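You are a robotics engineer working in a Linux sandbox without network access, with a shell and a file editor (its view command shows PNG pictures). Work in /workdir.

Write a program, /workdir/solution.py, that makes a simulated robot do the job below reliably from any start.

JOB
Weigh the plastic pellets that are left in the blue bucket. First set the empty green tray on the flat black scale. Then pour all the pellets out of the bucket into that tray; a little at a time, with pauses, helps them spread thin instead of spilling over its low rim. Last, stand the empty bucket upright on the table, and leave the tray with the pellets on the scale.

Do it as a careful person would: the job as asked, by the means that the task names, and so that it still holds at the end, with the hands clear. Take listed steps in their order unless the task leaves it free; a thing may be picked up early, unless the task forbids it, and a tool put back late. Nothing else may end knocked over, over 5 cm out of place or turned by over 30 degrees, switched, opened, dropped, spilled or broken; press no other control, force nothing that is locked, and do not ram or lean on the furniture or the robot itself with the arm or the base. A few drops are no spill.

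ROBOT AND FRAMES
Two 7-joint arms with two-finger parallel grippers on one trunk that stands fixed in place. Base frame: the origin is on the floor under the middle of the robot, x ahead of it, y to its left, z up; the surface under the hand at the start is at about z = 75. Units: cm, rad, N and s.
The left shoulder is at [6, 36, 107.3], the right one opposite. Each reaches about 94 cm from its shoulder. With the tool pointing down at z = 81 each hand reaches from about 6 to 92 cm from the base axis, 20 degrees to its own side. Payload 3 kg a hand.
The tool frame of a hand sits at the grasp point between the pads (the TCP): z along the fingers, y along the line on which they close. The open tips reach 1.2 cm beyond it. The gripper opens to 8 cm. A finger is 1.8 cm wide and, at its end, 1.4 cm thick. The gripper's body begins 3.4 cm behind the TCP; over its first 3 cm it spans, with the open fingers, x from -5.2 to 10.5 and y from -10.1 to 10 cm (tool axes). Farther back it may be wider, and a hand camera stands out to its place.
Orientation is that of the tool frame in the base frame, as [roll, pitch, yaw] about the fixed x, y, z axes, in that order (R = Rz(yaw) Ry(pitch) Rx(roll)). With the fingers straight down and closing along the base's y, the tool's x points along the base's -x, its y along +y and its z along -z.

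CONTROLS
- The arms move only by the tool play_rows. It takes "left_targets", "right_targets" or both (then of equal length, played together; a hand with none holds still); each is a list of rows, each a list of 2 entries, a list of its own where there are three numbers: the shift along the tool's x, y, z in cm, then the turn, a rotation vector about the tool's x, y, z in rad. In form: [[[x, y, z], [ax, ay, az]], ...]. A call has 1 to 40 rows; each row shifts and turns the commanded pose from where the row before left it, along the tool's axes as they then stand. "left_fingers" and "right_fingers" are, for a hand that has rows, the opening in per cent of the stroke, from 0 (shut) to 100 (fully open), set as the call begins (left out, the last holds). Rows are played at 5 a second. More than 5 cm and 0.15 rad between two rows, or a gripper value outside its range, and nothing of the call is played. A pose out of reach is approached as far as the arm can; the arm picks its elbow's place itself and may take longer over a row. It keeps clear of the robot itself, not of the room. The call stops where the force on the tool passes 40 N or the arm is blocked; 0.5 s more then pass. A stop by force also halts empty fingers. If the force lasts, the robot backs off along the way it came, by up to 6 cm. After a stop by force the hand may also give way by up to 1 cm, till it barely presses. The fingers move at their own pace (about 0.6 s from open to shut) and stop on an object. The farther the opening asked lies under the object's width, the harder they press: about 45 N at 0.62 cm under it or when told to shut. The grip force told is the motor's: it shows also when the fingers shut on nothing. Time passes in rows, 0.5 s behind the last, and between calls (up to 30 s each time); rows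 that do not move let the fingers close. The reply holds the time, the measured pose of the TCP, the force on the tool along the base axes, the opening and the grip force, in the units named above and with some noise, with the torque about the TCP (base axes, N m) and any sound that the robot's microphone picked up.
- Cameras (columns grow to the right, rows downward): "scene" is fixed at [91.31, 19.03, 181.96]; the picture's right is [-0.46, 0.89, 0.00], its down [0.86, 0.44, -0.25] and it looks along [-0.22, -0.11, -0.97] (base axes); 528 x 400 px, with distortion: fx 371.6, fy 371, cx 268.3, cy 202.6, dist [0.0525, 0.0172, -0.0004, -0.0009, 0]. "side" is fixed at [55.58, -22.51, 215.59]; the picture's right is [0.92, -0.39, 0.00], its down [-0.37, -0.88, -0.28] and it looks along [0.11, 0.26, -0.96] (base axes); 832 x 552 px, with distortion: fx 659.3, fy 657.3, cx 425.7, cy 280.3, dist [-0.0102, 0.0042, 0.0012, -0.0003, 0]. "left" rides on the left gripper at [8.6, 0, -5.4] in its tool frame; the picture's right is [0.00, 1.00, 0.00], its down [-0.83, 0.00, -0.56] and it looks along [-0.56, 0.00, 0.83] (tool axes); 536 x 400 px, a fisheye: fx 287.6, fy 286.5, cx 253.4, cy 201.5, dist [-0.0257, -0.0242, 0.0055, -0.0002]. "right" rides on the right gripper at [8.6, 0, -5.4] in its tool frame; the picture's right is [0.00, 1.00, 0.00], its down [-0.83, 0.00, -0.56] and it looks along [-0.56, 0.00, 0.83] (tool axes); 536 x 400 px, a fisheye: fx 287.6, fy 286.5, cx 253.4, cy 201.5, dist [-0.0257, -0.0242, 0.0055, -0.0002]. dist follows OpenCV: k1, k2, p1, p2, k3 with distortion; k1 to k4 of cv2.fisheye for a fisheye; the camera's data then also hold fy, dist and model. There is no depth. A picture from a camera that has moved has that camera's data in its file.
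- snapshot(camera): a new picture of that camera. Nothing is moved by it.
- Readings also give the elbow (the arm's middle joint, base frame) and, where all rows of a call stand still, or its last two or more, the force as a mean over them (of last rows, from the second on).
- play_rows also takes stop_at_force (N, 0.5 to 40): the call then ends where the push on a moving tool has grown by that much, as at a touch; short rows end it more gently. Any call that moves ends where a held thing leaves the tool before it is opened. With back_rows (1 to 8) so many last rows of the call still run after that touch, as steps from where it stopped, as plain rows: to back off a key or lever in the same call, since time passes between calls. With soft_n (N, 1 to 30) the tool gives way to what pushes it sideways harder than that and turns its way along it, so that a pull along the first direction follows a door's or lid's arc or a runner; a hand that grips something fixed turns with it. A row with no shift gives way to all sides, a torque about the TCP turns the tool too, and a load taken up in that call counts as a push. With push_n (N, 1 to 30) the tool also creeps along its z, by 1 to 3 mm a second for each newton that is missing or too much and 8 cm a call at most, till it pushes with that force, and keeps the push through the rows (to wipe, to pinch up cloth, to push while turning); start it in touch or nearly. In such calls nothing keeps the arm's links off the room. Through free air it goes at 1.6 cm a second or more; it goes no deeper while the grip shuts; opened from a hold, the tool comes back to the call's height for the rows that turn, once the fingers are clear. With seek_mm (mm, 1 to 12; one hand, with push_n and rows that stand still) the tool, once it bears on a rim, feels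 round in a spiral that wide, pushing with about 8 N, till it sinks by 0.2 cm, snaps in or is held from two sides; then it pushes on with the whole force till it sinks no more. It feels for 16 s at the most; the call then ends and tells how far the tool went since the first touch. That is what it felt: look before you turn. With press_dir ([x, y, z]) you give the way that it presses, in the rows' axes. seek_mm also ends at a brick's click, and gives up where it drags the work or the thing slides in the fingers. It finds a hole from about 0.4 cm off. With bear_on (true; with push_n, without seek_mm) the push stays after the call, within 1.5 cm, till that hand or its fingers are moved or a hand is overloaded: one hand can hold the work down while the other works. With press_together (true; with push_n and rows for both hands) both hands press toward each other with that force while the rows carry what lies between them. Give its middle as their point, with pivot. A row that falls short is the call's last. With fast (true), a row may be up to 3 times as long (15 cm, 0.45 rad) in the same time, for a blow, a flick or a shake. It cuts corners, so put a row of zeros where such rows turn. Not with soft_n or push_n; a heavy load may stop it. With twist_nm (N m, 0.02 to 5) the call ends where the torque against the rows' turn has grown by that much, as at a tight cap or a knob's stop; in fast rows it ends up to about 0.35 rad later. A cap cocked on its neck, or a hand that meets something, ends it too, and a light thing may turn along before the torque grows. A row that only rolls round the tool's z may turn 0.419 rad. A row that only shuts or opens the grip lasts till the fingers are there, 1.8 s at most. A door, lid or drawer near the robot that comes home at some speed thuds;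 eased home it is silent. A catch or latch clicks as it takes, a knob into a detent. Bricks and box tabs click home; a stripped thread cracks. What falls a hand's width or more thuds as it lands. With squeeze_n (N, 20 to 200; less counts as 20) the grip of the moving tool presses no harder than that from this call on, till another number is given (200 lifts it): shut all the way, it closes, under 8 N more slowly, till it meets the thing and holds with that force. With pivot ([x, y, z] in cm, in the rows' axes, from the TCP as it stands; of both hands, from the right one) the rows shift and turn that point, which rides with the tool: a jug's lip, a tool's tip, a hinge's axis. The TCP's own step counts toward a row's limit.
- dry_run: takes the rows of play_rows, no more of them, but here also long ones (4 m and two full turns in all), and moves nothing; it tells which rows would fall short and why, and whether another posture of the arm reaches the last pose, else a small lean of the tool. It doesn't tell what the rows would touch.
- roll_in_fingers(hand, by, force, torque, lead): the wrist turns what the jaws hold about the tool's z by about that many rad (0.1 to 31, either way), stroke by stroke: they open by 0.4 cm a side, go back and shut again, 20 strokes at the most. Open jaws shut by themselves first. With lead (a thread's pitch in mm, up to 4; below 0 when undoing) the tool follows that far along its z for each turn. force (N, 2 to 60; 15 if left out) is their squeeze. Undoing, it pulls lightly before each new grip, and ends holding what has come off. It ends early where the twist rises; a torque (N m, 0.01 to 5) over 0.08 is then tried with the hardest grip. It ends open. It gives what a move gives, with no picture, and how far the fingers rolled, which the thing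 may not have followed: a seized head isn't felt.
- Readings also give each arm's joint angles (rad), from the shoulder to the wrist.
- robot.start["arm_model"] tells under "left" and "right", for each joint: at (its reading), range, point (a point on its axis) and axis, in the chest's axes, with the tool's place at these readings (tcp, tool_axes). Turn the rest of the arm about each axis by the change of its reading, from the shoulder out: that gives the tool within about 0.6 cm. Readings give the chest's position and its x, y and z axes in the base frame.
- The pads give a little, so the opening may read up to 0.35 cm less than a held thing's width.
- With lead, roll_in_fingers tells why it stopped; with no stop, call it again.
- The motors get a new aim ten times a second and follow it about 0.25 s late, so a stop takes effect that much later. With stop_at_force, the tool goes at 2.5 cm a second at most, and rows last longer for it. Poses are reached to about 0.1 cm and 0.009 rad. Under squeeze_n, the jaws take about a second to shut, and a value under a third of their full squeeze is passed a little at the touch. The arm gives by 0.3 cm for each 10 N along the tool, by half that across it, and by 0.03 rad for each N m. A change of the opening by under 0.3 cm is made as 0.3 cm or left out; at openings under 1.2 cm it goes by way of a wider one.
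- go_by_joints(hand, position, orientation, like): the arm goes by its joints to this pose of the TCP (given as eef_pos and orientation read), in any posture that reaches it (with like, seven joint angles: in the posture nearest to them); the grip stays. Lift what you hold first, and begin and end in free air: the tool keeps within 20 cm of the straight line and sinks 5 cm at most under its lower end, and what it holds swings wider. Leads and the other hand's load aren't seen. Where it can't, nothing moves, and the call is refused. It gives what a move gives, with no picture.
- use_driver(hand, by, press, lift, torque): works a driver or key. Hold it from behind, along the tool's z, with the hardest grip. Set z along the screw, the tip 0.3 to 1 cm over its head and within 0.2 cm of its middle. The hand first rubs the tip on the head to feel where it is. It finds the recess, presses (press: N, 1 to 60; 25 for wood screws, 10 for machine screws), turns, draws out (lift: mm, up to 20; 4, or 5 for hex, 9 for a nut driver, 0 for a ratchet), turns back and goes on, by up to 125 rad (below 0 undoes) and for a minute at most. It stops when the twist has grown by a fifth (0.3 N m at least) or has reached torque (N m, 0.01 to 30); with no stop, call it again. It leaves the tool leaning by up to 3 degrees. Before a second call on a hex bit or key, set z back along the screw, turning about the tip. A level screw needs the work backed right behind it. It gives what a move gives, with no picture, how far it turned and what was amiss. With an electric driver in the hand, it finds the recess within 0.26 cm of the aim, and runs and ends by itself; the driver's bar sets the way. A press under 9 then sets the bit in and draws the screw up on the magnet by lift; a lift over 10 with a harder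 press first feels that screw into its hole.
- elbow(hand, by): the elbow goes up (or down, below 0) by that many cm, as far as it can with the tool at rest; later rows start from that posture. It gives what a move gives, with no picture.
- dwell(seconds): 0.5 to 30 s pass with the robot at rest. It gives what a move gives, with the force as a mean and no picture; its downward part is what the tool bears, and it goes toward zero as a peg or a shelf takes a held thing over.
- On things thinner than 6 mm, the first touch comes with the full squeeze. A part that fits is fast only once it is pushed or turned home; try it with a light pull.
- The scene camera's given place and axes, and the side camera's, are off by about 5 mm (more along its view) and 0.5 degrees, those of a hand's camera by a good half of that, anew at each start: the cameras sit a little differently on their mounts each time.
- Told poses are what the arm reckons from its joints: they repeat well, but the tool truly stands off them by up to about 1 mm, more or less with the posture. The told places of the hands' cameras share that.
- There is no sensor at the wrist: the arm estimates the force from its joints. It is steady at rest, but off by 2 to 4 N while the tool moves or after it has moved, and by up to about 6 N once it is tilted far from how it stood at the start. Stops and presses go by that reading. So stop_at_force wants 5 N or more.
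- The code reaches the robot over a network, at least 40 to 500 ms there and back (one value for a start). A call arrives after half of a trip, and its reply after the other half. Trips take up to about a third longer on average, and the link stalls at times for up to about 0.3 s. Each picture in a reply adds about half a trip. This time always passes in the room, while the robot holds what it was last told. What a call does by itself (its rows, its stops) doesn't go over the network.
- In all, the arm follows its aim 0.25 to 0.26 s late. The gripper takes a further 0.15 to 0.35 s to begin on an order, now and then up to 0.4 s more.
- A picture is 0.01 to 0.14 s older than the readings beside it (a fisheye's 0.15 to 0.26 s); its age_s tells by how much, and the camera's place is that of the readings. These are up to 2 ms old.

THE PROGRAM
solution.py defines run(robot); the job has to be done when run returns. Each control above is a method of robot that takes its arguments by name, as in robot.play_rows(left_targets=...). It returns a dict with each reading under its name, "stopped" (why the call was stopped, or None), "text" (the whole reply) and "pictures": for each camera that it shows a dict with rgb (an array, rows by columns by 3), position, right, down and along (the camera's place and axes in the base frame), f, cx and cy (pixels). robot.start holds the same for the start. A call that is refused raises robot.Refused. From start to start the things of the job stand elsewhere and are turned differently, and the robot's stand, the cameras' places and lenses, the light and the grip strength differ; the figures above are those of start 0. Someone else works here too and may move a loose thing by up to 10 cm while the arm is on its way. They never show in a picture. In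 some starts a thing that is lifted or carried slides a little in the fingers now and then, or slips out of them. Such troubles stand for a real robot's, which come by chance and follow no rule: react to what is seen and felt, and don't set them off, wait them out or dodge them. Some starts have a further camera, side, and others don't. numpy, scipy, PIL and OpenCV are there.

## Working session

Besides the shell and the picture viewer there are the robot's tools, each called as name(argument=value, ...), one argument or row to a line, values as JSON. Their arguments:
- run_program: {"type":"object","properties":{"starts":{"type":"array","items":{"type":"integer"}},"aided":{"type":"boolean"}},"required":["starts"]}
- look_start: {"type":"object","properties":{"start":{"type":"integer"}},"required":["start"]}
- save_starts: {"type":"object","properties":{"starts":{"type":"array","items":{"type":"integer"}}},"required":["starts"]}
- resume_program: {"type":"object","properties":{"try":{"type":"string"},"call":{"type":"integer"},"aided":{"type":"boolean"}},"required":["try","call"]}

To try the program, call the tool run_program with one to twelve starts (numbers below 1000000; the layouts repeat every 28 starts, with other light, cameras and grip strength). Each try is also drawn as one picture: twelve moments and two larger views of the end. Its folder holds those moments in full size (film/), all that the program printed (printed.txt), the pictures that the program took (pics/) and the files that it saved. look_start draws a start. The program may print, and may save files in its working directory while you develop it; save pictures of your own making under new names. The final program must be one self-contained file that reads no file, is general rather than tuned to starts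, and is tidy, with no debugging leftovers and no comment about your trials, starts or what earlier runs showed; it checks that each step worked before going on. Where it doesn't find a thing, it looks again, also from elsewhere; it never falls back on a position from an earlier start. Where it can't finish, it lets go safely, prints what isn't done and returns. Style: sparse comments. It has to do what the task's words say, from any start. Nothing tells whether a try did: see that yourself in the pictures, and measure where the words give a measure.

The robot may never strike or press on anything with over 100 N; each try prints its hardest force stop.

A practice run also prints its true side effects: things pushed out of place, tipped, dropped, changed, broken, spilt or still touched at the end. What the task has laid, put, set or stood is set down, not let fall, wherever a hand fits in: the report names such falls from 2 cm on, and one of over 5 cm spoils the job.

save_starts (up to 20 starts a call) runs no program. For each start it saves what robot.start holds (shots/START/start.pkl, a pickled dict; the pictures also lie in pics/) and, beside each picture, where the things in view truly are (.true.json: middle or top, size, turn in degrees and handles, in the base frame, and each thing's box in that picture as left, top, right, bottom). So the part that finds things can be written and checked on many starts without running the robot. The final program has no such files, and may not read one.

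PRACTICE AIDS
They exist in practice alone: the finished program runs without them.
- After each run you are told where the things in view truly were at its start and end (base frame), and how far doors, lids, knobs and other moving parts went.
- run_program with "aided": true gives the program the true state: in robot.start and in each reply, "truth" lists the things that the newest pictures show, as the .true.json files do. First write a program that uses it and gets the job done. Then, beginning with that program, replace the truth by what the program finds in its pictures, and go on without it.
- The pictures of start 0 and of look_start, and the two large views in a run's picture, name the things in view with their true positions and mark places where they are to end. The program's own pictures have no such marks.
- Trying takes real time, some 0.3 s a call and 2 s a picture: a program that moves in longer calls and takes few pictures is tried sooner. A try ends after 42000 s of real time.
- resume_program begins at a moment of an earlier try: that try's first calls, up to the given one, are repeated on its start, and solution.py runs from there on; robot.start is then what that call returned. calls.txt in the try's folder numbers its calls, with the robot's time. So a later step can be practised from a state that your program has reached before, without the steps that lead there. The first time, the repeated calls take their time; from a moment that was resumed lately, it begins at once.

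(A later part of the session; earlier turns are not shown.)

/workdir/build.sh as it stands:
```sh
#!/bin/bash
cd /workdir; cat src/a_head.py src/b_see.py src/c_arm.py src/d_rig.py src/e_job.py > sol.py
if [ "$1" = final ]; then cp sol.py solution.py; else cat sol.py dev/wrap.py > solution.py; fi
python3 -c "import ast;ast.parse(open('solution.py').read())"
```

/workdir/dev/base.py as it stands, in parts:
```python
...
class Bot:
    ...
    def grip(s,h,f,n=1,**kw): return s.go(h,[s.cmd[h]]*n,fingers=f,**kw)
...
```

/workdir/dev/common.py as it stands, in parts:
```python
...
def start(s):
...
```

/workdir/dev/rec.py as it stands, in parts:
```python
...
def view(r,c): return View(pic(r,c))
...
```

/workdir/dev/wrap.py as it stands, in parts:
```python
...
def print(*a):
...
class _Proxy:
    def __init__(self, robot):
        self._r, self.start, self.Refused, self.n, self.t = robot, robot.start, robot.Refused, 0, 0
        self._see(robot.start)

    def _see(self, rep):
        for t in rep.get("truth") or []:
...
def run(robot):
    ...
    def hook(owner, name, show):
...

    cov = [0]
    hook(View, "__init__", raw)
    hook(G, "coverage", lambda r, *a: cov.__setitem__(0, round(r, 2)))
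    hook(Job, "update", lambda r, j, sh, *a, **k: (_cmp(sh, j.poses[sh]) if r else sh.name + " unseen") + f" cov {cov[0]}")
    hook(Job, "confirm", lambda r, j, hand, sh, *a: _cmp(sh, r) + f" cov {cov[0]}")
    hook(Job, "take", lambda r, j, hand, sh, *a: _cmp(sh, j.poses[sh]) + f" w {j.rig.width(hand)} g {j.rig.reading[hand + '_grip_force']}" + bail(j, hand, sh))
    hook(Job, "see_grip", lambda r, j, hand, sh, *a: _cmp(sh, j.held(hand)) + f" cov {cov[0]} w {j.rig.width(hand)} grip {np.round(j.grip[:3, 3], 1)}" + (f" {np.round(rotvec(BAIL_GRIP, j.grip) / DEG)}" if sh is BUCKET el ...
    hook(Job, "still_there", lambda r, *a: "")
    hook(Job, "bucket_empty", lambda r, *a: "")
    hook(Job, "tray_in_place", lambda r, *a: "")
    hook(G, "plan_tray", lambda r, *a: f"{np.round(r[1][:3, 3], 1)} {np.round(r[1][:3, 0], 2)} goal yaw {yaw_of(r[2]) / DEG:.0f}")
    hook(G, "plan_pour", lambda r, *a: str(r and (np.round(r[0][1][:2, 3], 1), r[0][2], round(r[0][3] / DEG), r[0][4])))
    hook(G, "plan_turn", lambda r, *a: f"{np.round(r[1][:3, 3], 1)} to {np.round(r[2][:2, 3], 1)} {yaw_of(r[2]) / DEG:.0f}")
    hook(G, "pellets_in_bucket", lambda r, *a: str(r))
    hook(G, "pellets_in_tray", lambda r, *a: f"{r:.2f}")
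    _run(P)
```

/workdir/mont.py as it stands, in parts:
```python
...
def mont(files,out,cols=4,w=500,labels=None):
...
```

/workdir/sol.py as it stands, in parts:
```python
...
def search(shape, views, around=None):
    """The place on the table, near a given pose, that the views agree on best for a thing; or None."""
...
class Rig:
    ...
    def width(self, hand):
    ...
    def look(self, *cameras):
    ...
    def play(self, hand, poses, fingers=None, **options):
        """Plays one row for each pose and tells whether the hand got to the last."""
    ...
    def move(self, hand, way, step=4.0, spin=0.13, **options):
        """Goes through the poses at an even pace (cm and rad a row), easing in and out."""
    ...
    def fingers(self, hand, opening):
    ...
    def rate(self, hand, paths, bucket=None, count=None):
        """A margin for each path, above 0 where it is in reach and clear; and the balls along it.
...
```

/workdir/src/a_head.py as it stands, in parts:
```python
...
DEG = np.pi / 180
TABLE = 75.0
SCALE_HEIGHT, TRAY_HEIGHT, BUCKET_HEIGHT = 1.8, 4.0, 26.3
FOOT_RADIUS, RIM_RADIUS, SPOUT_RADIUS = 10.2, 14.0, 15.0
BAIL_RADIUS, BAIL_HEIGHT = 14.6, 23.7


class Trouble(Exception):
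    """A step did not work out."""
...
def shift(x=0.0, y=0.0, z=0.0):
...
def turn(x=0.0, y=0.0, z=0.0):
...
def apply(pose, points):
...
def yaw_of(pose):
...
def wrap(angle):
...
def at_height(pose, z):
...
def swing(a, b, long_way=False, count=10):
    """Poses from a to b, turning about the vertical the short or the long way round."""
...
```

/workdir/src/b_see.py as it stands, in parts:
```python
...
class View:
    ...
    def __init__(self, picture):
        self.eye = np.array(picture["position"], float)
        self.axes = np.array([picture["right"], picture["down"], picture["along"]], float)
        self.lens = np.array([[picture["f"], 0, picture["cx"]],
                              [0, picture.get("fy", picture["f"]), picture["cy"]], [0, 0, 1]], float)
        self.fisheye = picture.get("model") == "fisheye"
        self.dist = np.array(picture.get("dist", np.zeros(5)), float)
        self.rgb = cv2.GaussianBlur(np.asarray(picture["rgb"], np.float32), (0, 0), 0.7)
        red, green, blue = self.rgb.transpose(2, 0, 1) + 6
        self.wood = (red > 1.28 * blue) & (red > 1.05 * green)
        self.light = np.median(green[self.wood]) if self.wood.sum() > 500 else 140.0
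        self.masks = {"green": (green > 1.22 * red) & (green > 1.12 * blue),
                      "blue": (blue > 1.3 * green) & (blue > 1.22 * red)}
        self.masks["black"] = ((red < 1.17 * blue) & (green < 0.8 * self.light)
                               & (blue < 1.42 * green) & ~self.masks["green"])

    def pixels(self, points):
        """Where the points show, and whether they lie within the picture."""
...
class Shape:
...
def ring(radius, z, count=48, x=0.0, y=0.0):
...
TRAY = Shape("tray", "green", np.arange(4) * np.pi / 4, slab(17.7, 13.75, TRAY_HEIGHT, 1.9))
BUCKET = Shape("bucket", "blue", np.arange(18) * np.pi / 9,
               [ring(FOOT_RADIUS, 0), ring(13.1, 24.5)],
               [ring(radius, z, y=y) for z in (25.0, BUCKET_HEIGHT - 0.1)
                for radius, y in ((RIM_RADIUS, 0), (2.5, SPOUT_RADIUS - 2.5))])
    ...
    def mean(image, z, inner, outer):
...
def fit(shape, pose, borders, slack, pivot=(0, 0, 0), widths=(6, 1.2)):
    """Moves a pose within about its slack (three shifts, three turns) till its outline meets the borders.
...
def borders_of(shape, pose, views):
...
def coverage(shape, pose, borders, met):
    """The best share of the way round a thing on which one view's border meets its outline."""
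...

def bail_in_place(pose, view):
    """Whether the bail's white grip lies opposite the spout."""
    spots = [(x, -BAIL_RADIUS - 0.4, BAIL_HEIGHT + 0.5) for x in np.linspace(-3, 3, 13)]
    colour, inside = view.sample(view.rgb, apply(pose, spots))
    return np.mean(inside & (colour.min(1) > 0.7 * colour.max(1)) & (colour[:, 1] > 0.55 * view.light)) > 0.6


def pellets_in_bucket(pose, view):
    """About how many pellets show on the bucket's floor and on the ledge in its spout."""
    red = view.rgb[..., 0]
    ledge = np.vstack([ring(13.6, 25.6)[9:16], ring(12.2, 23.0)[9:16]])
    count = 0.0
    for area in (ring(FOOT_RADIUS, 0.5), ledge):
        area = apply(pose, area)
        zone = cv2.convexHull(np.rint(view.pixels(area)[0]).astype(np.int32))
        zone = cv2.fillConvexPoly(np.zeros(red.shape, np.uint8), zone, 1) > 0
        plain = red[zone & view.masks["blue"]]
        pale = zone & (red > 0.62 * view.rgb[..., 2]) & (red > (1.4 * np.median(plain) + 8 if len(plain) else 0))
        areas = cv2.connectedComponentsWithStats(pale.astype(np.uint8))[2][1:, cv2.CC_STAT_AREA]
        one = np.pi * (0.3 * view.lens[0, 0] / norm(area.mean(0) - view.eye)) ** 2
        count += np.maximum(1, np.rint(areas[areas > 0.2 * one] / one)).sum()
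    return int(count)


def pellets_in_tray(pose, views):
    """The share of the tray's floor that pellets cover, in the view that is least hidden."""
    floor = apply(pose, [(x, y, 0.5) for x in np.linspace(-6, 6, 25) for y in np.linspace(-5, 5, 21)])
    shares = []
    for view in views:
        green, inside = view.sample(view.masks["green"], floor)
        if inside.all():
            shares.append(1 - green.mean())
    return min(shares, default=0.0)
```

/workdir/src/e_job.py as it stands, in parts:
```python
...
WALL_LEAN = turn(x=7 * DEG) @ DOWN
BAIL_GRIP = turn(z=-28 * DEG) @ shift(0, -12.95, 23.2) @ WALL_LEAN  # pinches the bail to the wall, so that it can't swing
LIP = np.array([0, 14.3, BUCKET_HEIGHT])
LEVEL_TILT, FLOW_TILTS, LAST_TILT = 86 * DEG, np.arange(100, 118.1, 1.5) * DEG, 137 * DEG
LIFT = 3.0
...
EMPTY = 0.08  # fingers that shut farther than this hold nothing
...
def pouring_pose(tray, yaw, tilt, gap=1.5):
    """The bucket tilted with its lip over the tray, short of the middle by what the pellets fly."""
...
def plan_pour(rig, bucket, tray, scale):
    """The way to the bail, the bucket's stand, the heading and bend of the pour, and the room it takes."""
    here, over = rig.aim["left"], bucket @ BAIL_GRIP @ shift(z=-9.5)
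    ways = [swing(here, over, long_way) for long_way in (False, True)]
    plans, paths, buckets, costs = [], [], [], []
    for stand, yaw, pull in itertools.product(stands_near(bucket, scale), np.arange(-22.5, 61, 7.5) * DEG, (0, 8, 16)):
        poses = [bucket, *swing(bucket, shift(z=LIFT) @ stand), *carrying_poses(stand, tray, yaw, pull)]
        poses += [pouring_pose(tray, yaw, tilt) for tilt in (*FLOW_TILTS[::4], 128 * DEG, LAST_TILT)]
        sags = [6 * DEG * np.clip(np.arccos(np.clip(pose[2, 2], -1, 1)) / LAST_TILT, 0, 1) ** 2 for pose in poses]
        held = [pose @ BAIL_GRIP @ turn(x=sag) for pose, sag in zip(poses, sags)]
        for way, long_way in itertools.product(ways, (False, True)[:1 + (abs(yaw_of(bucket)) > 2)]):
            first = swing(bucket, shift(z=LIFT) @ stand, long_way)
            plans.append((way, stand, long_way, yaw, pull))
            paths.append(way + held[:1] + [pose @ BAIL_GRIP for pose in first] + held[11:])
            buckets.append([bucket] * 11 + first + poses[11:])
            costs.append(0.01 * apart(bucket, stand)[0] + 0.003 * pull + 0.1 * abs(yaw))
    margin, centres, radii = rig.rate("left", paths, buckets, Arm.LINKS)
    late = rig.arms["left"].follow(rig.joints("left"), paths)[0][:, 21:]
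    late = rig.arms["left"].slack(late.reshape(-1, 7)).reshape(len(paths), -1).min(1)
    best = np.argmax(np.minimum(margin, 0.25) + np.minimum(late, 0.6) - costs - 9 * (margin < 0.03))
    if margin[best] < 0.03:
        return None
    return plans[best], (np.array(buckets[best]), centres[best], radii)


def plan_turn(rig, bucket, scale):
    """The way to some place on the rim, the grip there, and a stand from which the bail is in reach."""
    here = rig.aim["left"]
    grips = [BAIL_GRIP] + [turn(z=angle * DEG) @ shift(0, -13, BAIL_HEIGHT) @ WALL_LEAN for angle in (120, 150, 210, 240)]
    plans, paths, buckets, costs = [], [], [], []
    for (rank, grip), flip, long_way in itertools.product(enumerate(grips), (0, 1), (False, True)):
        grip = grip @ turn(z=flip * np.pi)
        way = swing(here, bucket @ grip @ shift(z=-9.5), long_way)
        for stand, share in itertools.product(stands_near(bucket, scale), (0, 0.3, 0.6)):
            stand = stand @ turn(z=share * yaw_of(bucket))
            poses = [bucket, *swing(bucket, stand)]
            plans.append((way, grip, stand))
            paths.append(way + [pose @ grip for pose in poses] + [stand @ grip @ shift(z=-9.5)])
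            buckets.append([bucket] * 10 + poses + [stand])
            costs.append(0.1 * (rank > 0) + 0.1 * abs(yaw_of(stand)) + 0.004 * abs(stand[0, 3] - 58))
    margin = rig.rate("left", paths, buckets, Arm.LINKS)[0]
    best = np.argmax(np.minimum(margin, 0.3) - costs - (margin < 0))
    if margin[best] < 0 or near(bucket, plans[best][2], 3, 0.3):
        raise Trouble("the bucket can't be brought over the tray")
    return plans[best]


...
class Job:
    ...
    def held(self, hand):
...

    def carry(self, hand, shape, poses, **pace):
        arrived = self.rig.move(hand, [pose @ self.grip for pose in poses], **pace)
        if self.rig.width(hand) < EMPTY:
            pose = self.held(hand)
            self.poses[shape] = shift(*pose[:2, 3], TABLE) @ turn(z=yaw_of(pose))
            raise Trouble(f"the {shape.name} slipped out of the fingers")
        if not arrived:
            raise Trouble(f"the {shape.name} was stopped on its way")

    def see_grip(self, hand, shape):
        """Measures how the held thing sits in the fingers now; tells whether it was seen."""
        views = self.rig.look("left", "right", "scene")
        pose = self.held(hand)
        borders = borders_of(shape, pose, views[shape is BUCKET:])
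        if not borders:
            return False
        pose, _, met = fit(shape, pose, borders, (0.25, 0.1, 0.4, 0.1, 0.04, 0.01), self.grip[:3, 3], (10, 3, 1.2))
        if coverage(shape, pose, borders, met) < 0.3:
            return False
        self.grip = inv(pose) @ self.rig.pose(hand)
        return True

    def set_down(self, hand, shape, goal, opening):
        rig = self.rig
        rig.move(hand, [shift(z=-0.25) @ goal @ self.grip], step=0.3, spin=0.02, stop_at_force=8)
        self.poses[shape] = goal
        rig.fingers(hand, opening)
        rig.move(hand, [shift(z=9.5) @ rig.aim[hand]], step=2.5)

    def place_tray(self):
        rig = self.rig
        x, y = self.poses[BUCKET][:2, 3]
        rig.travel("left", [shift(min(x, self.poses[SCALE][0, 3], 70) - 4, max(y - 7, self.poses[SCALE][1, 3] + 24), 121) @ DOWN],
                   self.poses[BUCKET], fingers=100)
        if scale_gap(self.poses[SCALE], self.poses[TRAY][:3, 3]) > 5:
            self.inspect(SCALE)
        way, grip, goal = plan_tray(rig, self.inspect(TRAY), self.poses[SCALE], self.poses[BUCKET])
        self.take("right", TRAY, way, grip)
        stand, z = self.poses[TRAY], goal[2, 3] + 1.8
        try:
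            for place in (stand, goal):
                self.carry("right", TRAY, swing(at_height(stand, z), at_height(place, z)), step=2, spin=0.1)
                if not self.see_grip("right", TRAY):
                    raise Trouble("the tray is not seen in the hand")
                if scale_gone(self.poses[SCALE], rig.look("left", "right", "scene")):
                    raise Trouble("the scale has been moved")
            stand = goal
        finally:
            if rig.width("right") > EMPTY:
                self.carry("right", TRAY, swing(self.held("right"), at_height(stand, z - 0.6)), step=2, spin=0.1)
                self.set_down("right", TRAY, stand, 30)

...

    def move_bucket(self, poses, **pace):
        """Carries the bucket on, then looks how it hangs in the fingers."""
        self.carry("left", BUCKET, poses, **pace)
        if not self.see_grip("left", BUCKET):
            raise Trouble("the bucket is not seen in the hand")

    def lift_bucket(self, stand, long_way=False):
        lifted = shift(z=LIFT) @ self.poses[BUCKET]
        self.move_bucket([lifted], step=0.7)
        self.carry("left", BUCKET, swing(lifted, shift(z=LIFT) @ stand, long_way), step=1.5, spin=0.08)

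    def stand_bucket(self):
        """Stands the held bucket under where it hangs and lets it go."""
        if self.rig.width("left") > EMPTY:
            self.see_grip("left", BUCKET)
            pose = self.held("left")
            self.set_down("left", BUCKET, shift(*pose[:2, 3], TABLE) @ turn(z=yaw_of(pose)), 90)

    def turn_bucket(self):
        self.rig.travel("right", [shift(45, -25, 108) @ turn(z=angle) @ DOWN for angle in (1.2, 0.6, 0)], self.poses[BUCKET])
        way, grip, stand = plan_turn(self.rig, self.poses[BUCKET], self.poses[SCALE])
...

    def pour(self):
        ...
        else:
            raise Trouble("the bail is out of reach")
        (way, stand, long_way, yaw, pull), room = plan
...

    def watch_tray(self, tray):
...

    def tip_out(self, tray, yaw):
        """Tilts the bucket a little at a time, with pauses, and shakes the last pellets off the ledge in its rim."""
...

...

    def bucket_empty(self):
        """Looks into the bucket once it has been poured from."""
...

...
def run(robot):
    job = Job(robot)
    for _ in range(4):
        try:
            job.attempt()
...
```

```bash
cd /workdir && python3 - <<'E'
import re
def sub(f,a,b):
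    s=open(f).read(); assert s.count(a)==1,(f,a,s.count(a)); open(f,'w').write(s.replace(a,b))
def cut(f,a,b,new):
    s=open(f).read(); i=s.index(a); j=s.index(b,i); open(f,'w').write(s[:i]+new+s[j:])
A,B,J='src/a_head.py','src/b_see.py','src/e_job.py'
sub(A,"FOOT_RADIUS, RIM_RADIUS, SPOUT_RADIUS = 10.2, 14.0, 15.0\nBAIL_RADIUS, BAIL_HEIGHT = 14.6, 23.7\n","FOOT_RADIUS, RIM_RADIUS, BAIL_RADIUS, SPOUT_RADIUS = 10.2, 14.0, 14.6, 15.0\n")
sub(B,"""        self.light = np.median(green[self.wood]) if self.wood.sum() > 500 else 140.0
""","""        light = 140.0
        if self.wood.sum() > 500:
            light = np.median(green[self.wood])
            self.wood &= blue < 1.26 * red * np.median((blue / red)[self.wood])
""")
sub(B,"(green < 0.8 * self.light)","(green < 0.8 * light)")
cut(B,"def bail_in_place","def pellets_in_tray",'''def pellets_in_bucket(pose, view):
    """About how many pellets show as bright specks on the bucket's floor and on the ledge in its spout."""
    def zone(points):
        outline = cv2.convexHull(np.rint(view.pixels(apply(pose, points))[0]).astype(np.int32))
        return cv2.fillConvexPoly(np.zeros(view.wood.shape, np.uint8), outline, 1) > 0

    shade = cv2.GaussianBlur(view.rgb[..., :2].mean(2), (0, 0), 0.7)
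    contrast = shade - cv2.medianBlur(np.rint(shade).astype(np.uint8), 11)
    specks = (contrast > 9) & (contrast == cv2.dilate(contrast, np.ones((5, 5), np.uint8)))
    ledge = zone(np.vstack([ring(13.6, 25.6)[9:16], ring(12.2, 23.0)[9:16]])) & ~view.masks["blue"]
    return int(np.sum(specks & (ledge | zone(ring(FOOT_RADIUS + 1, 0.5)))))


''')
s=open(J).read().replace("BAIL_GRIP","POUR_GRIP"); open(J,'w').write(s)
cut(J,"POUR_GRIP = ","LIP =","POUR_GRIP = turn(z=-20 * DEG) @ shift(-1.25, -12.8, 23.2) @ WALL_LEAN  # the outer finger keeps the bail from swinging\n")
sub(J,"""    grips = [POUR_GRIP] + [turn(z=angle * DEG) @ shift(0, -13, BAIL_HEIGHT) @ WALL_LEAN for angle in (120, 150, 210, 240)]""",
"""    grips = [POUR_GRIP] + [turn(z=angle * DEG) @ shift(0, -12.8, 23.2) @ WALL_LEAN for angle in (120, 140, 220, 240)]""")
sub(J,"The way to the bail, the bucket's stand","The way to the bucket, its next stand")
sub(J,"a stand from which the bail is in reach","a stand from which the bucket can be poured")
sub(J,"the bail is out of reach","the side opposite the spout is out of reach")
sub(J,"< 3.2:","< 1.2:")
cut(J,"    def carry(self","    def place_tray",'''    def carry(self, hand, shape, poses, **pace):
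        """Takes a held thing through the poses, then measures its grip; tells whether both went well."""
        arrived = self.rig.move(hand, [pose @ self.grip for pose in poses], **pace)
        return self.see_grip(hand, shape) and arrived

    def see_grip(self, hand, shape):
        """Measures how the held thing sits in the fingers now; tells whether it was seen."""
        views, pose = self.rig.look("right", "scene", *["left"][shape is BUCKET:]), self.held(hand)
        if self.rig.width(hand) < EMPTY:
            self.poses[shape] = shift(*pose[:2, 3], TABLE) @ turn(z=yaw_of(pose))
            raise Trouble(f"the {shape.name} slipped out of the fingers")
        borders = borders_of(shape, pose, views)
        if not borders:
            return False
        slack = (0.1, 0.05, 0.25, 0.06, 0.04, 0.005) if shape is BUCKET else (0.25, 0.1, 0.4, 0.1, 0.04, 0.01)
        pose, _, met = min((fit(shape, pose, borders, slack, self.grip[:3, 3], widths) for widths in ((10, 3, 1.2), (1.2,))),
                           key=lambda result: result[1])
        if coverage(shape, pose, borders, met) < 0.3:
            return False
        self.grip = inv(pose) @ self.rig.pose(hand)
        return True

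    def set_down(self, hand, shape, goal, beyond, opening):
        """Lowers a held thing till it bears on what is under it, and lets it go."""
        rig = self.rig
        rig.move(hand, [shift(z=z) @ goal @ self.grip for z in (0.8, -beyond)], step=0.3, spin=0.02, stop_at_force=8)
        self.poses[shape] = goal
        rig.fingers(hand, opening)
        rig.move(hand, [shift(z=9.5) @ rig.aim[hand]], step=2.5)

''')
sub(J,'''                self.carry("right", TRAY, swing(at_height(stand, z), at_height(place, z)), step=2, spin=0.1)
                if not self.see_grip("right", TRAY):
                    raise Trouble("the tray is not seen in the hand")
''','''                if not self.carry("right", TRAY, swing(at_height(stand, z), at_height(place, z)), step=2, spin=0.1):
                    raise Trouble("the tray did not come along")
''')
sub(J,'self.set_down("right", TRAY, stand, 30)','self.set_down("right", TRAY, stand, 0.3, 30)')
cut(J,"    def move_bucket","    def turn_bucket",'''    def move_bucket(self, poses, **pace):
        if not self.carry("left", BUCKET, poses, **pace):
            raise Trouble("the bucket did not come along")

    def lift_bucket(self, stand, long_way=False):
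        lifted = shift(z=LIFT) @ self.poses[BUCKET]
        self.move_bucket([lifted], step=0.7)
        self.move_bucket(swing(lifted, shift(z=LIFT) @ stand, long_way), step=1.5, spin=0.08)

    def stand_bucket(self):
        """Stands the held bucket under where it hangs."""
        if self.rig.width("left") > EMPTY:
            pose = self.held("left")
            self.set_down("left", BUCKET, shift(*pose[:2, 3], TABLE) @ turn(z=yaw_of(pose)), 1.0, 90)

''')
cut(J,"    def tip_out","    def bucket_empty",'''    def tilt_bucket(self, tray, yaw, tilt, gap, **pace):
        """Tilts the bucket over the tray, less far than asked where the arm has no room."""
        poses = [pouring_pose(tray, yaw, tilt - less * DEG, gap) for less in (0, 3, 6, 9, 12)]
        margin = self.rig.rate("left", [[pose @ self.grip] * 2 for pose in poses])[0]
        self.move_bucket([poses[np.argmax(np.minimum(margin, 0))]], **pace)

    def tip_out(self, tray, yaw):
        """Pours a little at a time, with pauses, and shakes the last pellets off the ledge in the spout."""
        for tilt, gap in ((93 * DEG, 3), (98 * DEG, 2)):
            self.watch_tray(tray)
            self.tilt_bucket(tray, yaw, tilt, gap, step=0.8, spin=0.02)
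        for tilt in FLOW_TILTS[::4 if self.poured else 1]:
            self.tilt_bucket(tray, yaw, tilt, 1.5, step=0.4, spin=0.008)
        for tilt in (127 * DEG, LAST_TILT):
            self.tilt_bucket(tray, yaw, tilt, 2, step=1, spin=0.025)
        for reach in (1.1, 1.6, 2.1):
            self.tilt_bucket(tray, yaw, LAST_TILT, 2, step=1, spin=0.025)
            stroke = apply(turn(z=yaw), [0, reach, 0])
            if not self.rig.play("left", [shift(*side * stroke) @ self.rig.aim["left"] for side in (1, -1) * 4 + (0, 0)]):
                raise Trouble("the bucket was stopped over the tray")
            self.see_grip("left", BUCKET)
        self.poured = True

    def bring_back(self, stand, over, tray, yaw):
        """Takes the bucket back the way it came, in stages, as it settles anew in the fingers."""
        tilt = np.arccos(np.clip(self.held("left")[2, 2], -1, 1))
        poses = [pouring_pose(tray, yaw, less, 3) for less in np.arange(tilt - 4 * DEG, LEVEL_TILT, -8 * DEG)]
        poses += [pose for pose in over[::-1] if pose[2, 2] >= np.cos(tilt) - 1e-6]
        for part in np.array_split(poses, 1 + len(poses) // 5):
            if not self.carry("left", BUCKET, part, step=2.2, spin=0.07):
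                self.carry("left", BUCKET, [shift(z=4) @ self.held("left"), shift(z=4) @ part[-1]], step=1.5, spin=0.05)
        self.carry("left", BUCKET, [over[0], shift(z=LIFT) @ stand], step=1.5, spin=0.05)
        self.stand_bucket()

''')
sub(J,"range(4):\n        try","range(10):\n        try")
s=open('dev/wrap.py').read().replace("BAIL_GRIP","POUR_GRIP").replace('''    hook(Job, "still_there", lambda r, *a: "")''','''    hook(Job, "still_there", lambda r, *a: "")
    hook(G, "mismatch", lambda r, *a: f"{r:.3f}")
    hook(Job, "set_down", lambda r, j, hand, sh, *a: "")'''); open('dev/wrap.py','w').write(s)
E
./build.sh && (python3 dev/p1.py 0 > /tmp/o1 & python3 dev/p1.py 1 > /tmp/o2; wait; sort -n /tmp/o1 /tmp/o2 | sed -E 's/ \[[^]]*\] \[[^]]*\] [0-9]+$//' | tr -s ' ')
```

```text
0 [73.1 9.5] [75. 35.] 0 | [ 0. -6.8 2. ] 0 1 | [0. 0.] 0 0 watch 67 [ 39.5 1.7 105. ]
1 [75. -2.] [63.3 29.9] 85 | [ 0. -6.8 2. ] 0 0 | [0. 0.] 0 0 watch 69 [ 41.4 -9.7 105. ]
2 [65.7 3. ] [75. 30.] 0 | [ 0. -6.8 2. ] 0 -17 | [0. 0.] 0 0 watch 59 [ 32.2 -4.2 105. ]
3 [70. -7.] [58.7 20. ] -85 | [ 0. -6.8 2. ] 0 0 | [0. 0.] 0 0 watch 57 [ 37.5 -23.8 118. ]
4 [62. 1.3] [75. 30.] 0 | [ 0. -6.8 2. ] 0 89 | [0. 0.] 0 0 watch 55 [ 30.3 -4.6 111.4]
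5 [80.8 2.7] [65. 30.] 0 | [-2.5 -6.8 2.2] 8 -25 | [0. 0.] 15 0 watch 70 [ 53.7 -13.8 105. ]
6 [52.4 1.1] [70. 30.] 0 | [ 0. -6.8 2. ] 0 35 | [0. 0.] -7 0 watch 24 [ 26.9 -2.1 117.2]
7 [78.6 13.4] [53.9 44.4] 160 | [-8.8 -2.5 2. ] 0 2 TURN [ -5.6 -11.6 23.2] [57.9 44.4] 0 | [0. 0.] 0 0 watch 59 [ 46.3 -3.5 105. ]
8 [59.3 7.6] [70. 35.] 0 | [ 0. -6.8 2. ] 0 4 | [0. 0.] 0 0 watch 52 [ 29.1 0. 118. ]
9 [77.9 1.3] [59.1 28.1] 4 | [ 0. -6.8 2. ] 0 -13 | [0. 0.] 0 0 watch 55 [ 49.1 -15.9 105. ]
10 [55.5 1.9] [70. 35.] 0 | [ 0. -6.8 2. ] 0 106 | [0. 0.] -7 0 watch 24 [ 28.1 -0.6 117.2]
11 [59.9 5.5] [62.4 46.4] -6 | [ 0. -6.8 2. ] 0 70 | [0. 0.] 0 0 watch 52 [ 28.5 -0.5 118. ]
12 [77.8 1.7] [65. 30.] 0 | [ 0. -6.8 2. ] 0 -13 | [0. 0.] 0 0 watch 59 [ 49. -15.5 105. ]
13 [70. -2.] [57.6 25.4] 174 | [ 0. -6.8 2. ] 0 0 TURN [ -5.6 -11.6 23.2] [57.6 25.4] 0 | [0. 0.] 0 0 watch 55 [ 37.5 -18.8 118. ]
14 [82. 6.6] [70. 35.] 0 | [-8.8 2.5 2.6] 20 95 | [0. 0.] 7 0 watch 64 [ 53.8 -12.3 105. ]
15 [50.3 -0.9] [70. 30.] 0 | [ 0. -6.8 2. ] 0 92 | [0. 0.] -15 0 watch 8 [ 27.6 -32. 118. ]
16 [66.1 -2.9] [70. 25.] 0 | [0. 6.8 2. ] 0 93 | [0. 0.] 0 0 watch 63 [ 34.2 -8.8 111.4]
17 [68.2 8.2] [56.6 37.1] -170 | [0. 6.8 2. ] 0 90 TURN [ 8.2 9.8 23.2] [56.6 37.1] 0 | [0. 0.] 7 0 watch 63 [ 40.2 -10.7 111.4]
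18 [55. 2.9] [65. 30.] 0 | [ 0. -6.8 2. ] 0 -13 | [0. 0.] -7 0 watch 21 [ 28.2 -26.1 118. ]
19 [68.9 7.6] [65. 35.] 0 | [0. 6.8 2. ] 0 96 | [0. 0.] 0 0 watch 60 [ 38.2 -7.4 105. ]
20 [82.5 7.2] [75. 35.] 0 | [-8.8 -2.5 2.2] 8 -26 | [0. 0.] 7 0 watch 69 [ 50.4 -3.8 105. ]
21 [53.8 0.3] [57.3 30.2] -172 | [ 0. -6.8 2. ] 0 1 TURN [ 8.2 9.8 23.2] [57.3 30.2] 0 | [0. 0.] 0 8 watch 26 [ 26.9 -15.1 117.2]
22 [72.8 10.3] [39.1 24.6] -84 | [ 0. -6.8 2. ] 0 -2 TURN [11.1 6.4 23.2] [48.1 29.6] 0 | [0. 0.] 0 0 watch 38 [ 50.1 -22. 105. ]
23 [45.9 -2.8] [50.3 28. ] 7 | [ 0. -6.8 2. ] 0 3 | [0. 0.] -15 0 watch 4 [ 29.2 -31.5 117.2]
24 [86.6 0.8] [70. 30.] 0 | [-8.8 2.5 2.6] 20 88 | [0. 0.] 15 16 watch 67 [ 57.8 -16.7 105. ]
25 [70. -7.] [53.2 36.7] -9 | [ 0. -6.8 2. ] 0 0 | [0. 0.] 0 0 watch 65 [ 36.4 -14.7 111.4]
26 [72.1 1.5] [59.6 32.3] 92 | [ 0. -6.8 2. ] 0 -12 | [0. 0.] 0 0 watch 64 [ 38.5 -5.8 105. ]
27 [53.8 1. ] [65. 30.] 0 | [ 0. -6.8 2. ] 0 9 | [0. 0.] 0 0 watch 38 [ 28.6 -24. 118. ]
```

```bash
cd /workdir && python3 - <<'E'
s=open('dev/wrap.py').read().replace("        self._see(robot.start)\n","""        self._see(robot.start)
        self.start = dict(robot.start, pictures={k: v for k, v in robot.start["pictures"].items() if k != "side"})
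"""); open('dev/wrap.py','w').write(s)
E
./build.sh; cat > sm.py <<'E'
import sys,re,glob,numpy as np
for run in sorted(glob.glob(f'runs/{sys.argv[1]}*')):
    L=open(run+'/notes.txt').read().split('\n'); o=[run[5:]]
    num=lambda s:[float(x) for x in re.findall(r'-?\d+\.?\d*',s)]
    E=[num(l.split('ERR')[1]) for l in L if 'see_grip: bucket' in l and 'ERR' in l]
    o+=['take',[re.search(r' w (\S+) g (\S+)',l).groups() for l in L if 'take: bucket' in l]]
    o+=['mm',max([num(l.split('mismatch')[1])[0] for l in L if 'mismatch' in l]+[0])]
    P=np.array([e[:13] for e in E if e[4]>90])
    if len(P): o+=['err',np.abs(P[:,:4]).max(0),'tilt',P[:,4].max(),'cov',min(e[5] for e in E),'w',P[:,6].max(),'z',P[:,9].max(),'sag',P[:,10].max(),P[:,11].min()]
    o+=['P',[l.split()[-1] for l in L if 'pellets_in' in l],[l for l in L if l.startswith('[')][-1].split(']')[0]+']']
    print(re.sub(r"[' ]+",' ',' '.join(map(str,o))))
E
python3 sm.py 012
```

```text
012_start3 take [( 0.56 , 23.2 ), ( 0.52 , 23.1 )] mm 0 err [0.4 0.2 0.4 1. ] tilt 136.0 cov 0.75 w 0.9 z 25.2 sag 13.0 -11.0 P [ 2 , 0 , 0 , 0.56 ] [359 409s]
012_start6 take [( 0.45 , 25.9 ), ( 0.4 , 26.1 )] mm 0 err [0.7 1.1 0.5 4. ] tilt 137.0 cov 0.75 w 0.56 z 24.3 sag 7.0 -8.0 P [ 4 , 0 , 0 , 0.64 ] [359 386s]
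```

run_program(
  starts=[9,10,15,17,21,24],
  aided=true,
)

```text
start 9: the program ran to its end; ended at 214 s after 195 calls; force stops 0; side effects: none; picture: runs/014_start9/film.png
truly, at the start (base frame, cm): finished parts tray middle [73.0, -28.0, 77.0], turned 0.0 degrees; pellet scale middle [77.9, 1.3, 75.9], turned -103.0 degrees; bucket middle [59.1, 28.1, 88.2], turned 4.0 degrees; aisle row first table top top [144.0, 2.0, 75.0], turned 0.0 degrees; bucket handle middle [60.0, 14.9, 98.8], turned to 93.0 degrees (shut 93.0, open -93.0); pellet scale tare button middle [68.3, -2.2, 76.9], slid to -0.0 (shut 0.0, open 0.2)
truly, at the end (base frame, cm): finished parts tray middle [80.0, 0.8, 78.8], turned -13.0 degrees; pellet scale middle [77.9, 1.3, 75.9], turned -103.0 degrees; bucket middle [57.8, 28.5, 88.2], turned 1.0 degrees; aisle row first table top top [144.0, 2.0, 75.0], turned 0.0 degrees; pellet scale tare button middle [68.3, -2.2, 76.9], slid to -0.0 (shut 0.0, open 0.2); bucket handle middle [58.1, 15.2, 98.8], turned to 93.0 degrees (shut 93.0, open -93.0)
truly, parts that move: bucket handle turns from 93 (shut) to -93 (open) degrees: 93 at the start, 86.7 to 93 on the way, 93 at the end; pellet scale tare button slides from 0 (shut) to 2 (open) mm: -0 at the start, -0 to -0 on the way, -0 at the end
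Done.

start 10: the program ran to its end; ended at 202 s after 195 calls; force stops 0; side effects: none; picture: runs/014_start10/film.png
truly, at the start (base frame, cm): finished parts tray middle [68.0, -23.0, 77.0], turned 0.0 degrees; pellet scale middle [55.5, 1.9, 75.9], turned 16.0 degrees; bucket middle [70.0, 35.0, 88.2], turned 0.0 degrees; aisle row first table top top [139.0, 7.0, 75.0], turned 0.0 degrees; bucket handle middle [70.0, 21.7, 98.8], turned to 93.0 degrees (shut 93.0, open -93.0); pellet scale tare button middle [63.1, -4.9, 76.9], slid to -0.0 (shut 0.0, open 0.2)
truly, at the end (base frame, cm): finished parts tray middle [54.8, 3.2, 78.8], turned 107.0 degrees; pellet scale middle [55.5, 1.9, 75.9], turned 16.0 degrees; bucket middle [69.6, 35.3, 88.2], turned 0.0 degrees; aisle row first table top top [139.0, 7.0, 75.0], turned 0.0 degrees; pellet scale tare button middle [63.1, -4.9, 76.9], slid to -0.0 (shut 0.0, open 0.2); bucket handle middle [69.5, 22.0, 98.8], turned to 93.0 degrees (shut 93.0, open -93.0)
truly, parts that move: bucket handle turns from 93 (shut) to -93 (open) degrees: 93 at the start, 87.2 to 93 on the way, 93 at the end; pellet scale tare button slides from 0 (shut) to 2 (open) mm: -0 at the start, -0 to -0 on the way, -0 at the end
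Done.

start 15: the program ran to its end; ended at 196 s after 195 calls; force stops 0; side effects: none; picture: runs/014_start15/film.png
truly, at the start (base frame, cm): finished parts tray middle [68.0, -28.0, 77.0], turned 0.0 degrees; pellet scale middle [50.3, -0.9, 75.9], turned 2.0 degrees; bucket middle [70.0, 30.0, 88.2], turned 0.0 degrees; aisle row first table top top [139.0, 2.0, 75.0], turned 0.0 degrees; bucket handle middle [70.0, 16.7, 98.8], turned to 93.0 degrees (shut 93.0, open -93.0); pellet scale tare button middle [56.2, -9.3, 76.9], slid to -0.0 (shut 0.0, open 0.2)
truly, at the end (base frame, cm): finished parts tray middle [50.8, 0.9, 78.8], turned 93.0 degrees; pellet scale middle [50.3, -0.9, 75.9], turned 2.0 degrees; bucket middle [69.2, 30.4, 88.2], turned 1.0 degrees; aisle row first table top top [139.0, 2.0, 75.0], turned 0.0 degrees; pellet scale tare button middle [56.2, -9.3, 76.9], slid to -0.0 (shut 0.0, open 0.2); bucket handle middle [69.3, 17.1, 98.8], turned to 93.0 degrees (shut 93.0, open -93.0)
truly, parts that move: bucket handle turns from 93 (shut) to -93 (open) degrees: 93 at the start, 87.5 to 93 on the way, 93 at the end; pellet scale tare button slides from 0 (shut) to 2 (open) mm: -0 at the start, -0 to -0 on the way, -0 at the end
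Done.

start 17: the program ran to its end; ended at 300 s after 221 calls; force stops 0; side effects: none; picture: runs/014_start17/film.png
truly, at the start (base frame, cm): finished parts tray middle [68.0, -23.0, 77.0], turned 0.0 degrees; pellet scale middle [68.2, 8.2, 75.9], turned 0.0 degrees; bucket middle [56.6, 37.1, 88.2], turned -170.0 degrees; aisle row first table top top [139.0, 7.0, 75.0], turned 0.0 degrees; bucket handle middle [54.2, 50.2, 98.8], turned to 93.0 degrees (shut 93.0, open -93.0)
truly, at the end (base frame, cm): finished parts tray middle [67.9, 10.1, 78.8], turned 89.0 degrees; pellet scale middle [68.2, 8.2, 75.9], turned 0.0 degrees; bucket middle [55.5, 36.8, 88.2], turned 2.0 degrees; aisle row first table top top [139.0, 7.0, 75.0], turned 0.0 degrees; bucket handle middle [55.9, 23.5, 98.8], turned to 93.0 degrees (shut 93.0, open -93.0); pellet scale tare button middle [73.7, -0.4, 76.9], slid to -0.0 (shut 0.0, open 0.2)
truly, parts that move: bucket handle turns from 93 (shut) to -93 (open) degrees: 93 at the start, 87.6 to 93 on the way, 93 at the end; pellet scale tare button slides from 0 (shut) to 2 (open) mm: -0 at the start, -0 to -0 on the way, -0 at the end
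Done.

start 21: the program ran to its end; ended at 236 s after 222 calls; force stops 0; side effects: none; picture: runs/014_start21/film.png
truly, at the start (base frame, cm): finished parts tray middle [68.0, -28.0, 77.0], turned 0.0 degrees; pellet scale middle [53.8, 0.3, 75.9], turned 91.0 degrees; bucket middle [57.3, 30.2, 88.2], turned -172.0 degrees; aisle row first table top top [139.0, 2.0, 75.0], turned 0.0 degrees; bucket handle middle [55.5, 43.3, 98.8], turned to 93.0 degrees (shut 93.0, open -93.0); pellet scale tare button middle [62.3, 6.0, 76.9], slid to -0.0 (shut 0.0, open 0.2)
truly, at the end (base frame, cm): finished parts tray middle [52.4, 0.2, 78.8], turned 1.0 degrees; pellet scale middle [53.8, 0.3, 75.9], turned 91.0 degrees; bucket middle [57.0, 30.1, 88.2], turned -1.0 degrees; aisle row first table top top [139.0, 2.0, 75.0], turned 0.0 degrees; bucket handle middle [56.9, 16.8, 98.8], turned to 93.0 degrees (shut 93.0, open -93.0); pellet scale tare button middle [62.3, 6.0, 76.9], slid to -0.0 (shut 0.0, open 0.2)
truly, parts that move: bucket handle turns from 93 (shut) to -93 (open) degrees: 93 at the start, 87.6 to 93 on the way, 93 at the end; pellet scale tare button slides from 0 (shut) to 2 (open) mm: -0 at the start, -0 to -0 on the way, -0 at the end
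Done.

start 24: the program ran to its end; ended at 275 s after 198 calls; force stops 0; side effects: none; picture: runs/014_start24/film.png
truly, at the start (base frame, cm): finished parts tray middle [68.0, -28.0, 77.0], turned 0.0 degrees; pellet scale middle [86.6, 0.8, 75.9], turned 178.0 degrees; bucket middle [70.0, 30.0, 88.2], turned 0.0 degrees; aisle row first table top top [139.0, 2.0, 75.0], turned 0.0 degrees; bucket handle middle [70.0, 16.7, 98.8], turned to 93.0 degrees (shut 93.0, open -93.0); pellet scale tare button middle [81.4, 9.6, 76.9], slid to -0.0 (shut 0.0, open 0.2)
truly, at the end (base frame, cm): finished parts tray middle [86.9, -0.7, 78.8], turned 88.0 degrees; pellet scale middle [86.6, 0.8, 75.9], turned 178.0 degrees; bucket middle [70.5, 31.7, 88.2], turned -1.0 degrees; aisle row first table top top [139.0, 2.0, 75.0], turned 0.0 degrees; bucket handle middle [70.3, 18.5, 98.8], turned to 93.0 degrees (shut 93.0, open -93.0); pellet scale tare button middle [81.4, 9.6, 76.9], slid to -0.0 (shut 0.0, open 0.2)
truly, parts that move: bucket handle turns from 93 (shut) to -93 (open) degrees: 93 at the start, 87 to 93 on the way, 93 at the end; pellet scale tare button slides from 0 (shut) to 2 (open) mm: -0 at the start, -0 to -0 on the way, -0 at the end
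Done.
```

```bash
cd /workdir && python3 sm.py 014; ls runs/014_start9/film runs/014_start9/pics | tail -130 | head -20;  cat > ends.py <<'E'
import sys,glob,cv2,numpy as np
from mont import mont
ims=[];lab=[]
for run in sorted(sum([glob.glob(f'runs/{a}*') for a in sys.argv[1:]],[])):
    L=cv2.imread(sorted(glob.glob(run+'/pics/*left.png'))[-1]); R=cv2.imread(sorted(glob.glob(run+'/pics/*right.png'))[-1])
    L=cv2.resize((255*(L[15:185,170:340]/255.)**0.6).astype(np.uint8),(200,200))
    R=R.copy(); R[-150:,-150:]=cv2.resize(L,(150,150),interpolation=cv2.INTER_AREA)
    ims.append(R); lab.append(run[5:])
mont(ims,'v/a.png',3,536,lab)
E
python3 ends.py 014; grep -h "stop_at_force.: 8" runs/014*/log.txt | grep left | cut -c1-150
```

```text
014_start10 take [( 0.38 , 31.8 )] mm 0.0 err [0.3 0.4 0.7 1. ] tilt 137.0 cov 0.79 w 0.49 z 23.9 sag 4.0 -1.0 P [ 0 , 0 , 0.59 ] [195 202s]
014_start15 take [( 0.39 , 42.2 )] mm 0.0 err [0.1 0.4 0.2 1. ] tilt 138.0 cov 0.75 w 0.41 z 23.4 sag 2.0 -2.0 P [ 0 , 0 , 0.59 ] [195 196s]
014_start17 take [( 0.41 , 40.2 ), ( 0.41 , 40.1 )] mm 0.0 err [1.1 0.6 0.4 3. ] tilt 139.0 cov 0.67 w 0.41 z 23.3 sag 2.0 -2.0 P [ 0 , 0 , 0.52 ] [221 300s]
014_start21 take [( 0.4 , 38.8 ), ( 0.4 , 39.0 )] mm 0.0 err [0.7 1.1 0.4 1. ] tilt 137.0 cov 0.75 w 0.4 z 24.3 sag 2.0 -1.0 P [ 0 , 0 , 0.68 ] [222 236s]
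014_start24 take [( 0.4 , 27.4 )] mm 0.0 err [0.3 0.5 0.5 1. ] tilt 139.0 cov 0.75 w 0.49 z 23.4 sag 6.0 -3.0 P [ 0 , 0 , 0.60 ] [198 274s]
014_start9 take [( 0.48 , 30.7 )] mm 0.0 err [1.2 0.2 0.6 2. ] tilt 137.0 cov 0.67 w 0.54 z 23.6 sag 6.0 -6.0 P [ 0 , 0 , 0.63 ] [195 214s]
071_scene.json
071_scene.png
075_right.json
075_right.png
076_scene.json
076_scene.png
079_right.json
079_right.png
080_scene.json
080_scene.png
083_right.json
083_right.png
084_scene.json
084_scene.png
087_right.json
087_right.png
088_scene.json
088_scene.png
091_right.json
091_right.png
186 play_rows {'left_targets': 16, 'stop_at_force': 8} 190.3 [63.88, 23.65, 98.15] [-2.6, 0.7, -3.7] [-0.48, -0.05, 0.14] 0.38 32.1 [0.091, 0.216, 0.1
186 play_rows {'left_targets': 16, 'stop_at_force': 8} 183.3 [63.74, 18.64, 98.17] [0.3, -2.2, -2.7] [-0.12, 0.34, 0.11] 0.39 42.2 [0.211, 0.251, 0.11
62 play_rows {'left_targets': 16, 'stop_at_force': 8} 101.1 [65.08, 47.44, 98.12] [-0.7, 0.1, -3.3] [0.36, -0.22, 0.0] 0.41 39.9 [0.25, 0.363, -0.515,
212 play_rows {'left_targets': 15, 'stop_at_force': 8} 286.1 [50.68, 25.51, 99.33] [-1.2, -0.7, 0.6] [-0.04, 0.2, -0.22] 0.41 39.7 [0.454, -0.159, -0.
63 play_rows {'left_targets': 16, 'stop_at_force': 8} 84.0 [65.9, 40.12, 98.19] [-2.2, 1.0, -2.5] [0.39, -0.8, -0.02] 0.4 38.8 [0.377, 0.342, -0.515, 
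213 play_rows {'left_targets': 16, 'stop_at_force': 8} 224.8 [51.18, 17.91, 98.11] [-0.5, 0.5, -1.6] [-0.55, 0.02, -0.09] 0.4 39.1 [0.579, -0.065, -0.
186 play_rows {'left_targets': 18, 'stop_at_force': 8} 253.2 [65.11, 20.5, 98.87] [-0.8, 0.1, 0.5] [0.58, 0.04, 0.07] 0.4 27.4 [0.063, 0.257, 0.22, 1.
186 play_rows {'left_targets': 16, 'stop_at_force': 8} 201.6 [52.24, 16.94, 98.24] [-0.6, -2.5, -3.6] [-0.17, 0.12, 0.11] 0.42 30.8 [0.093, -0.061, 0.
```

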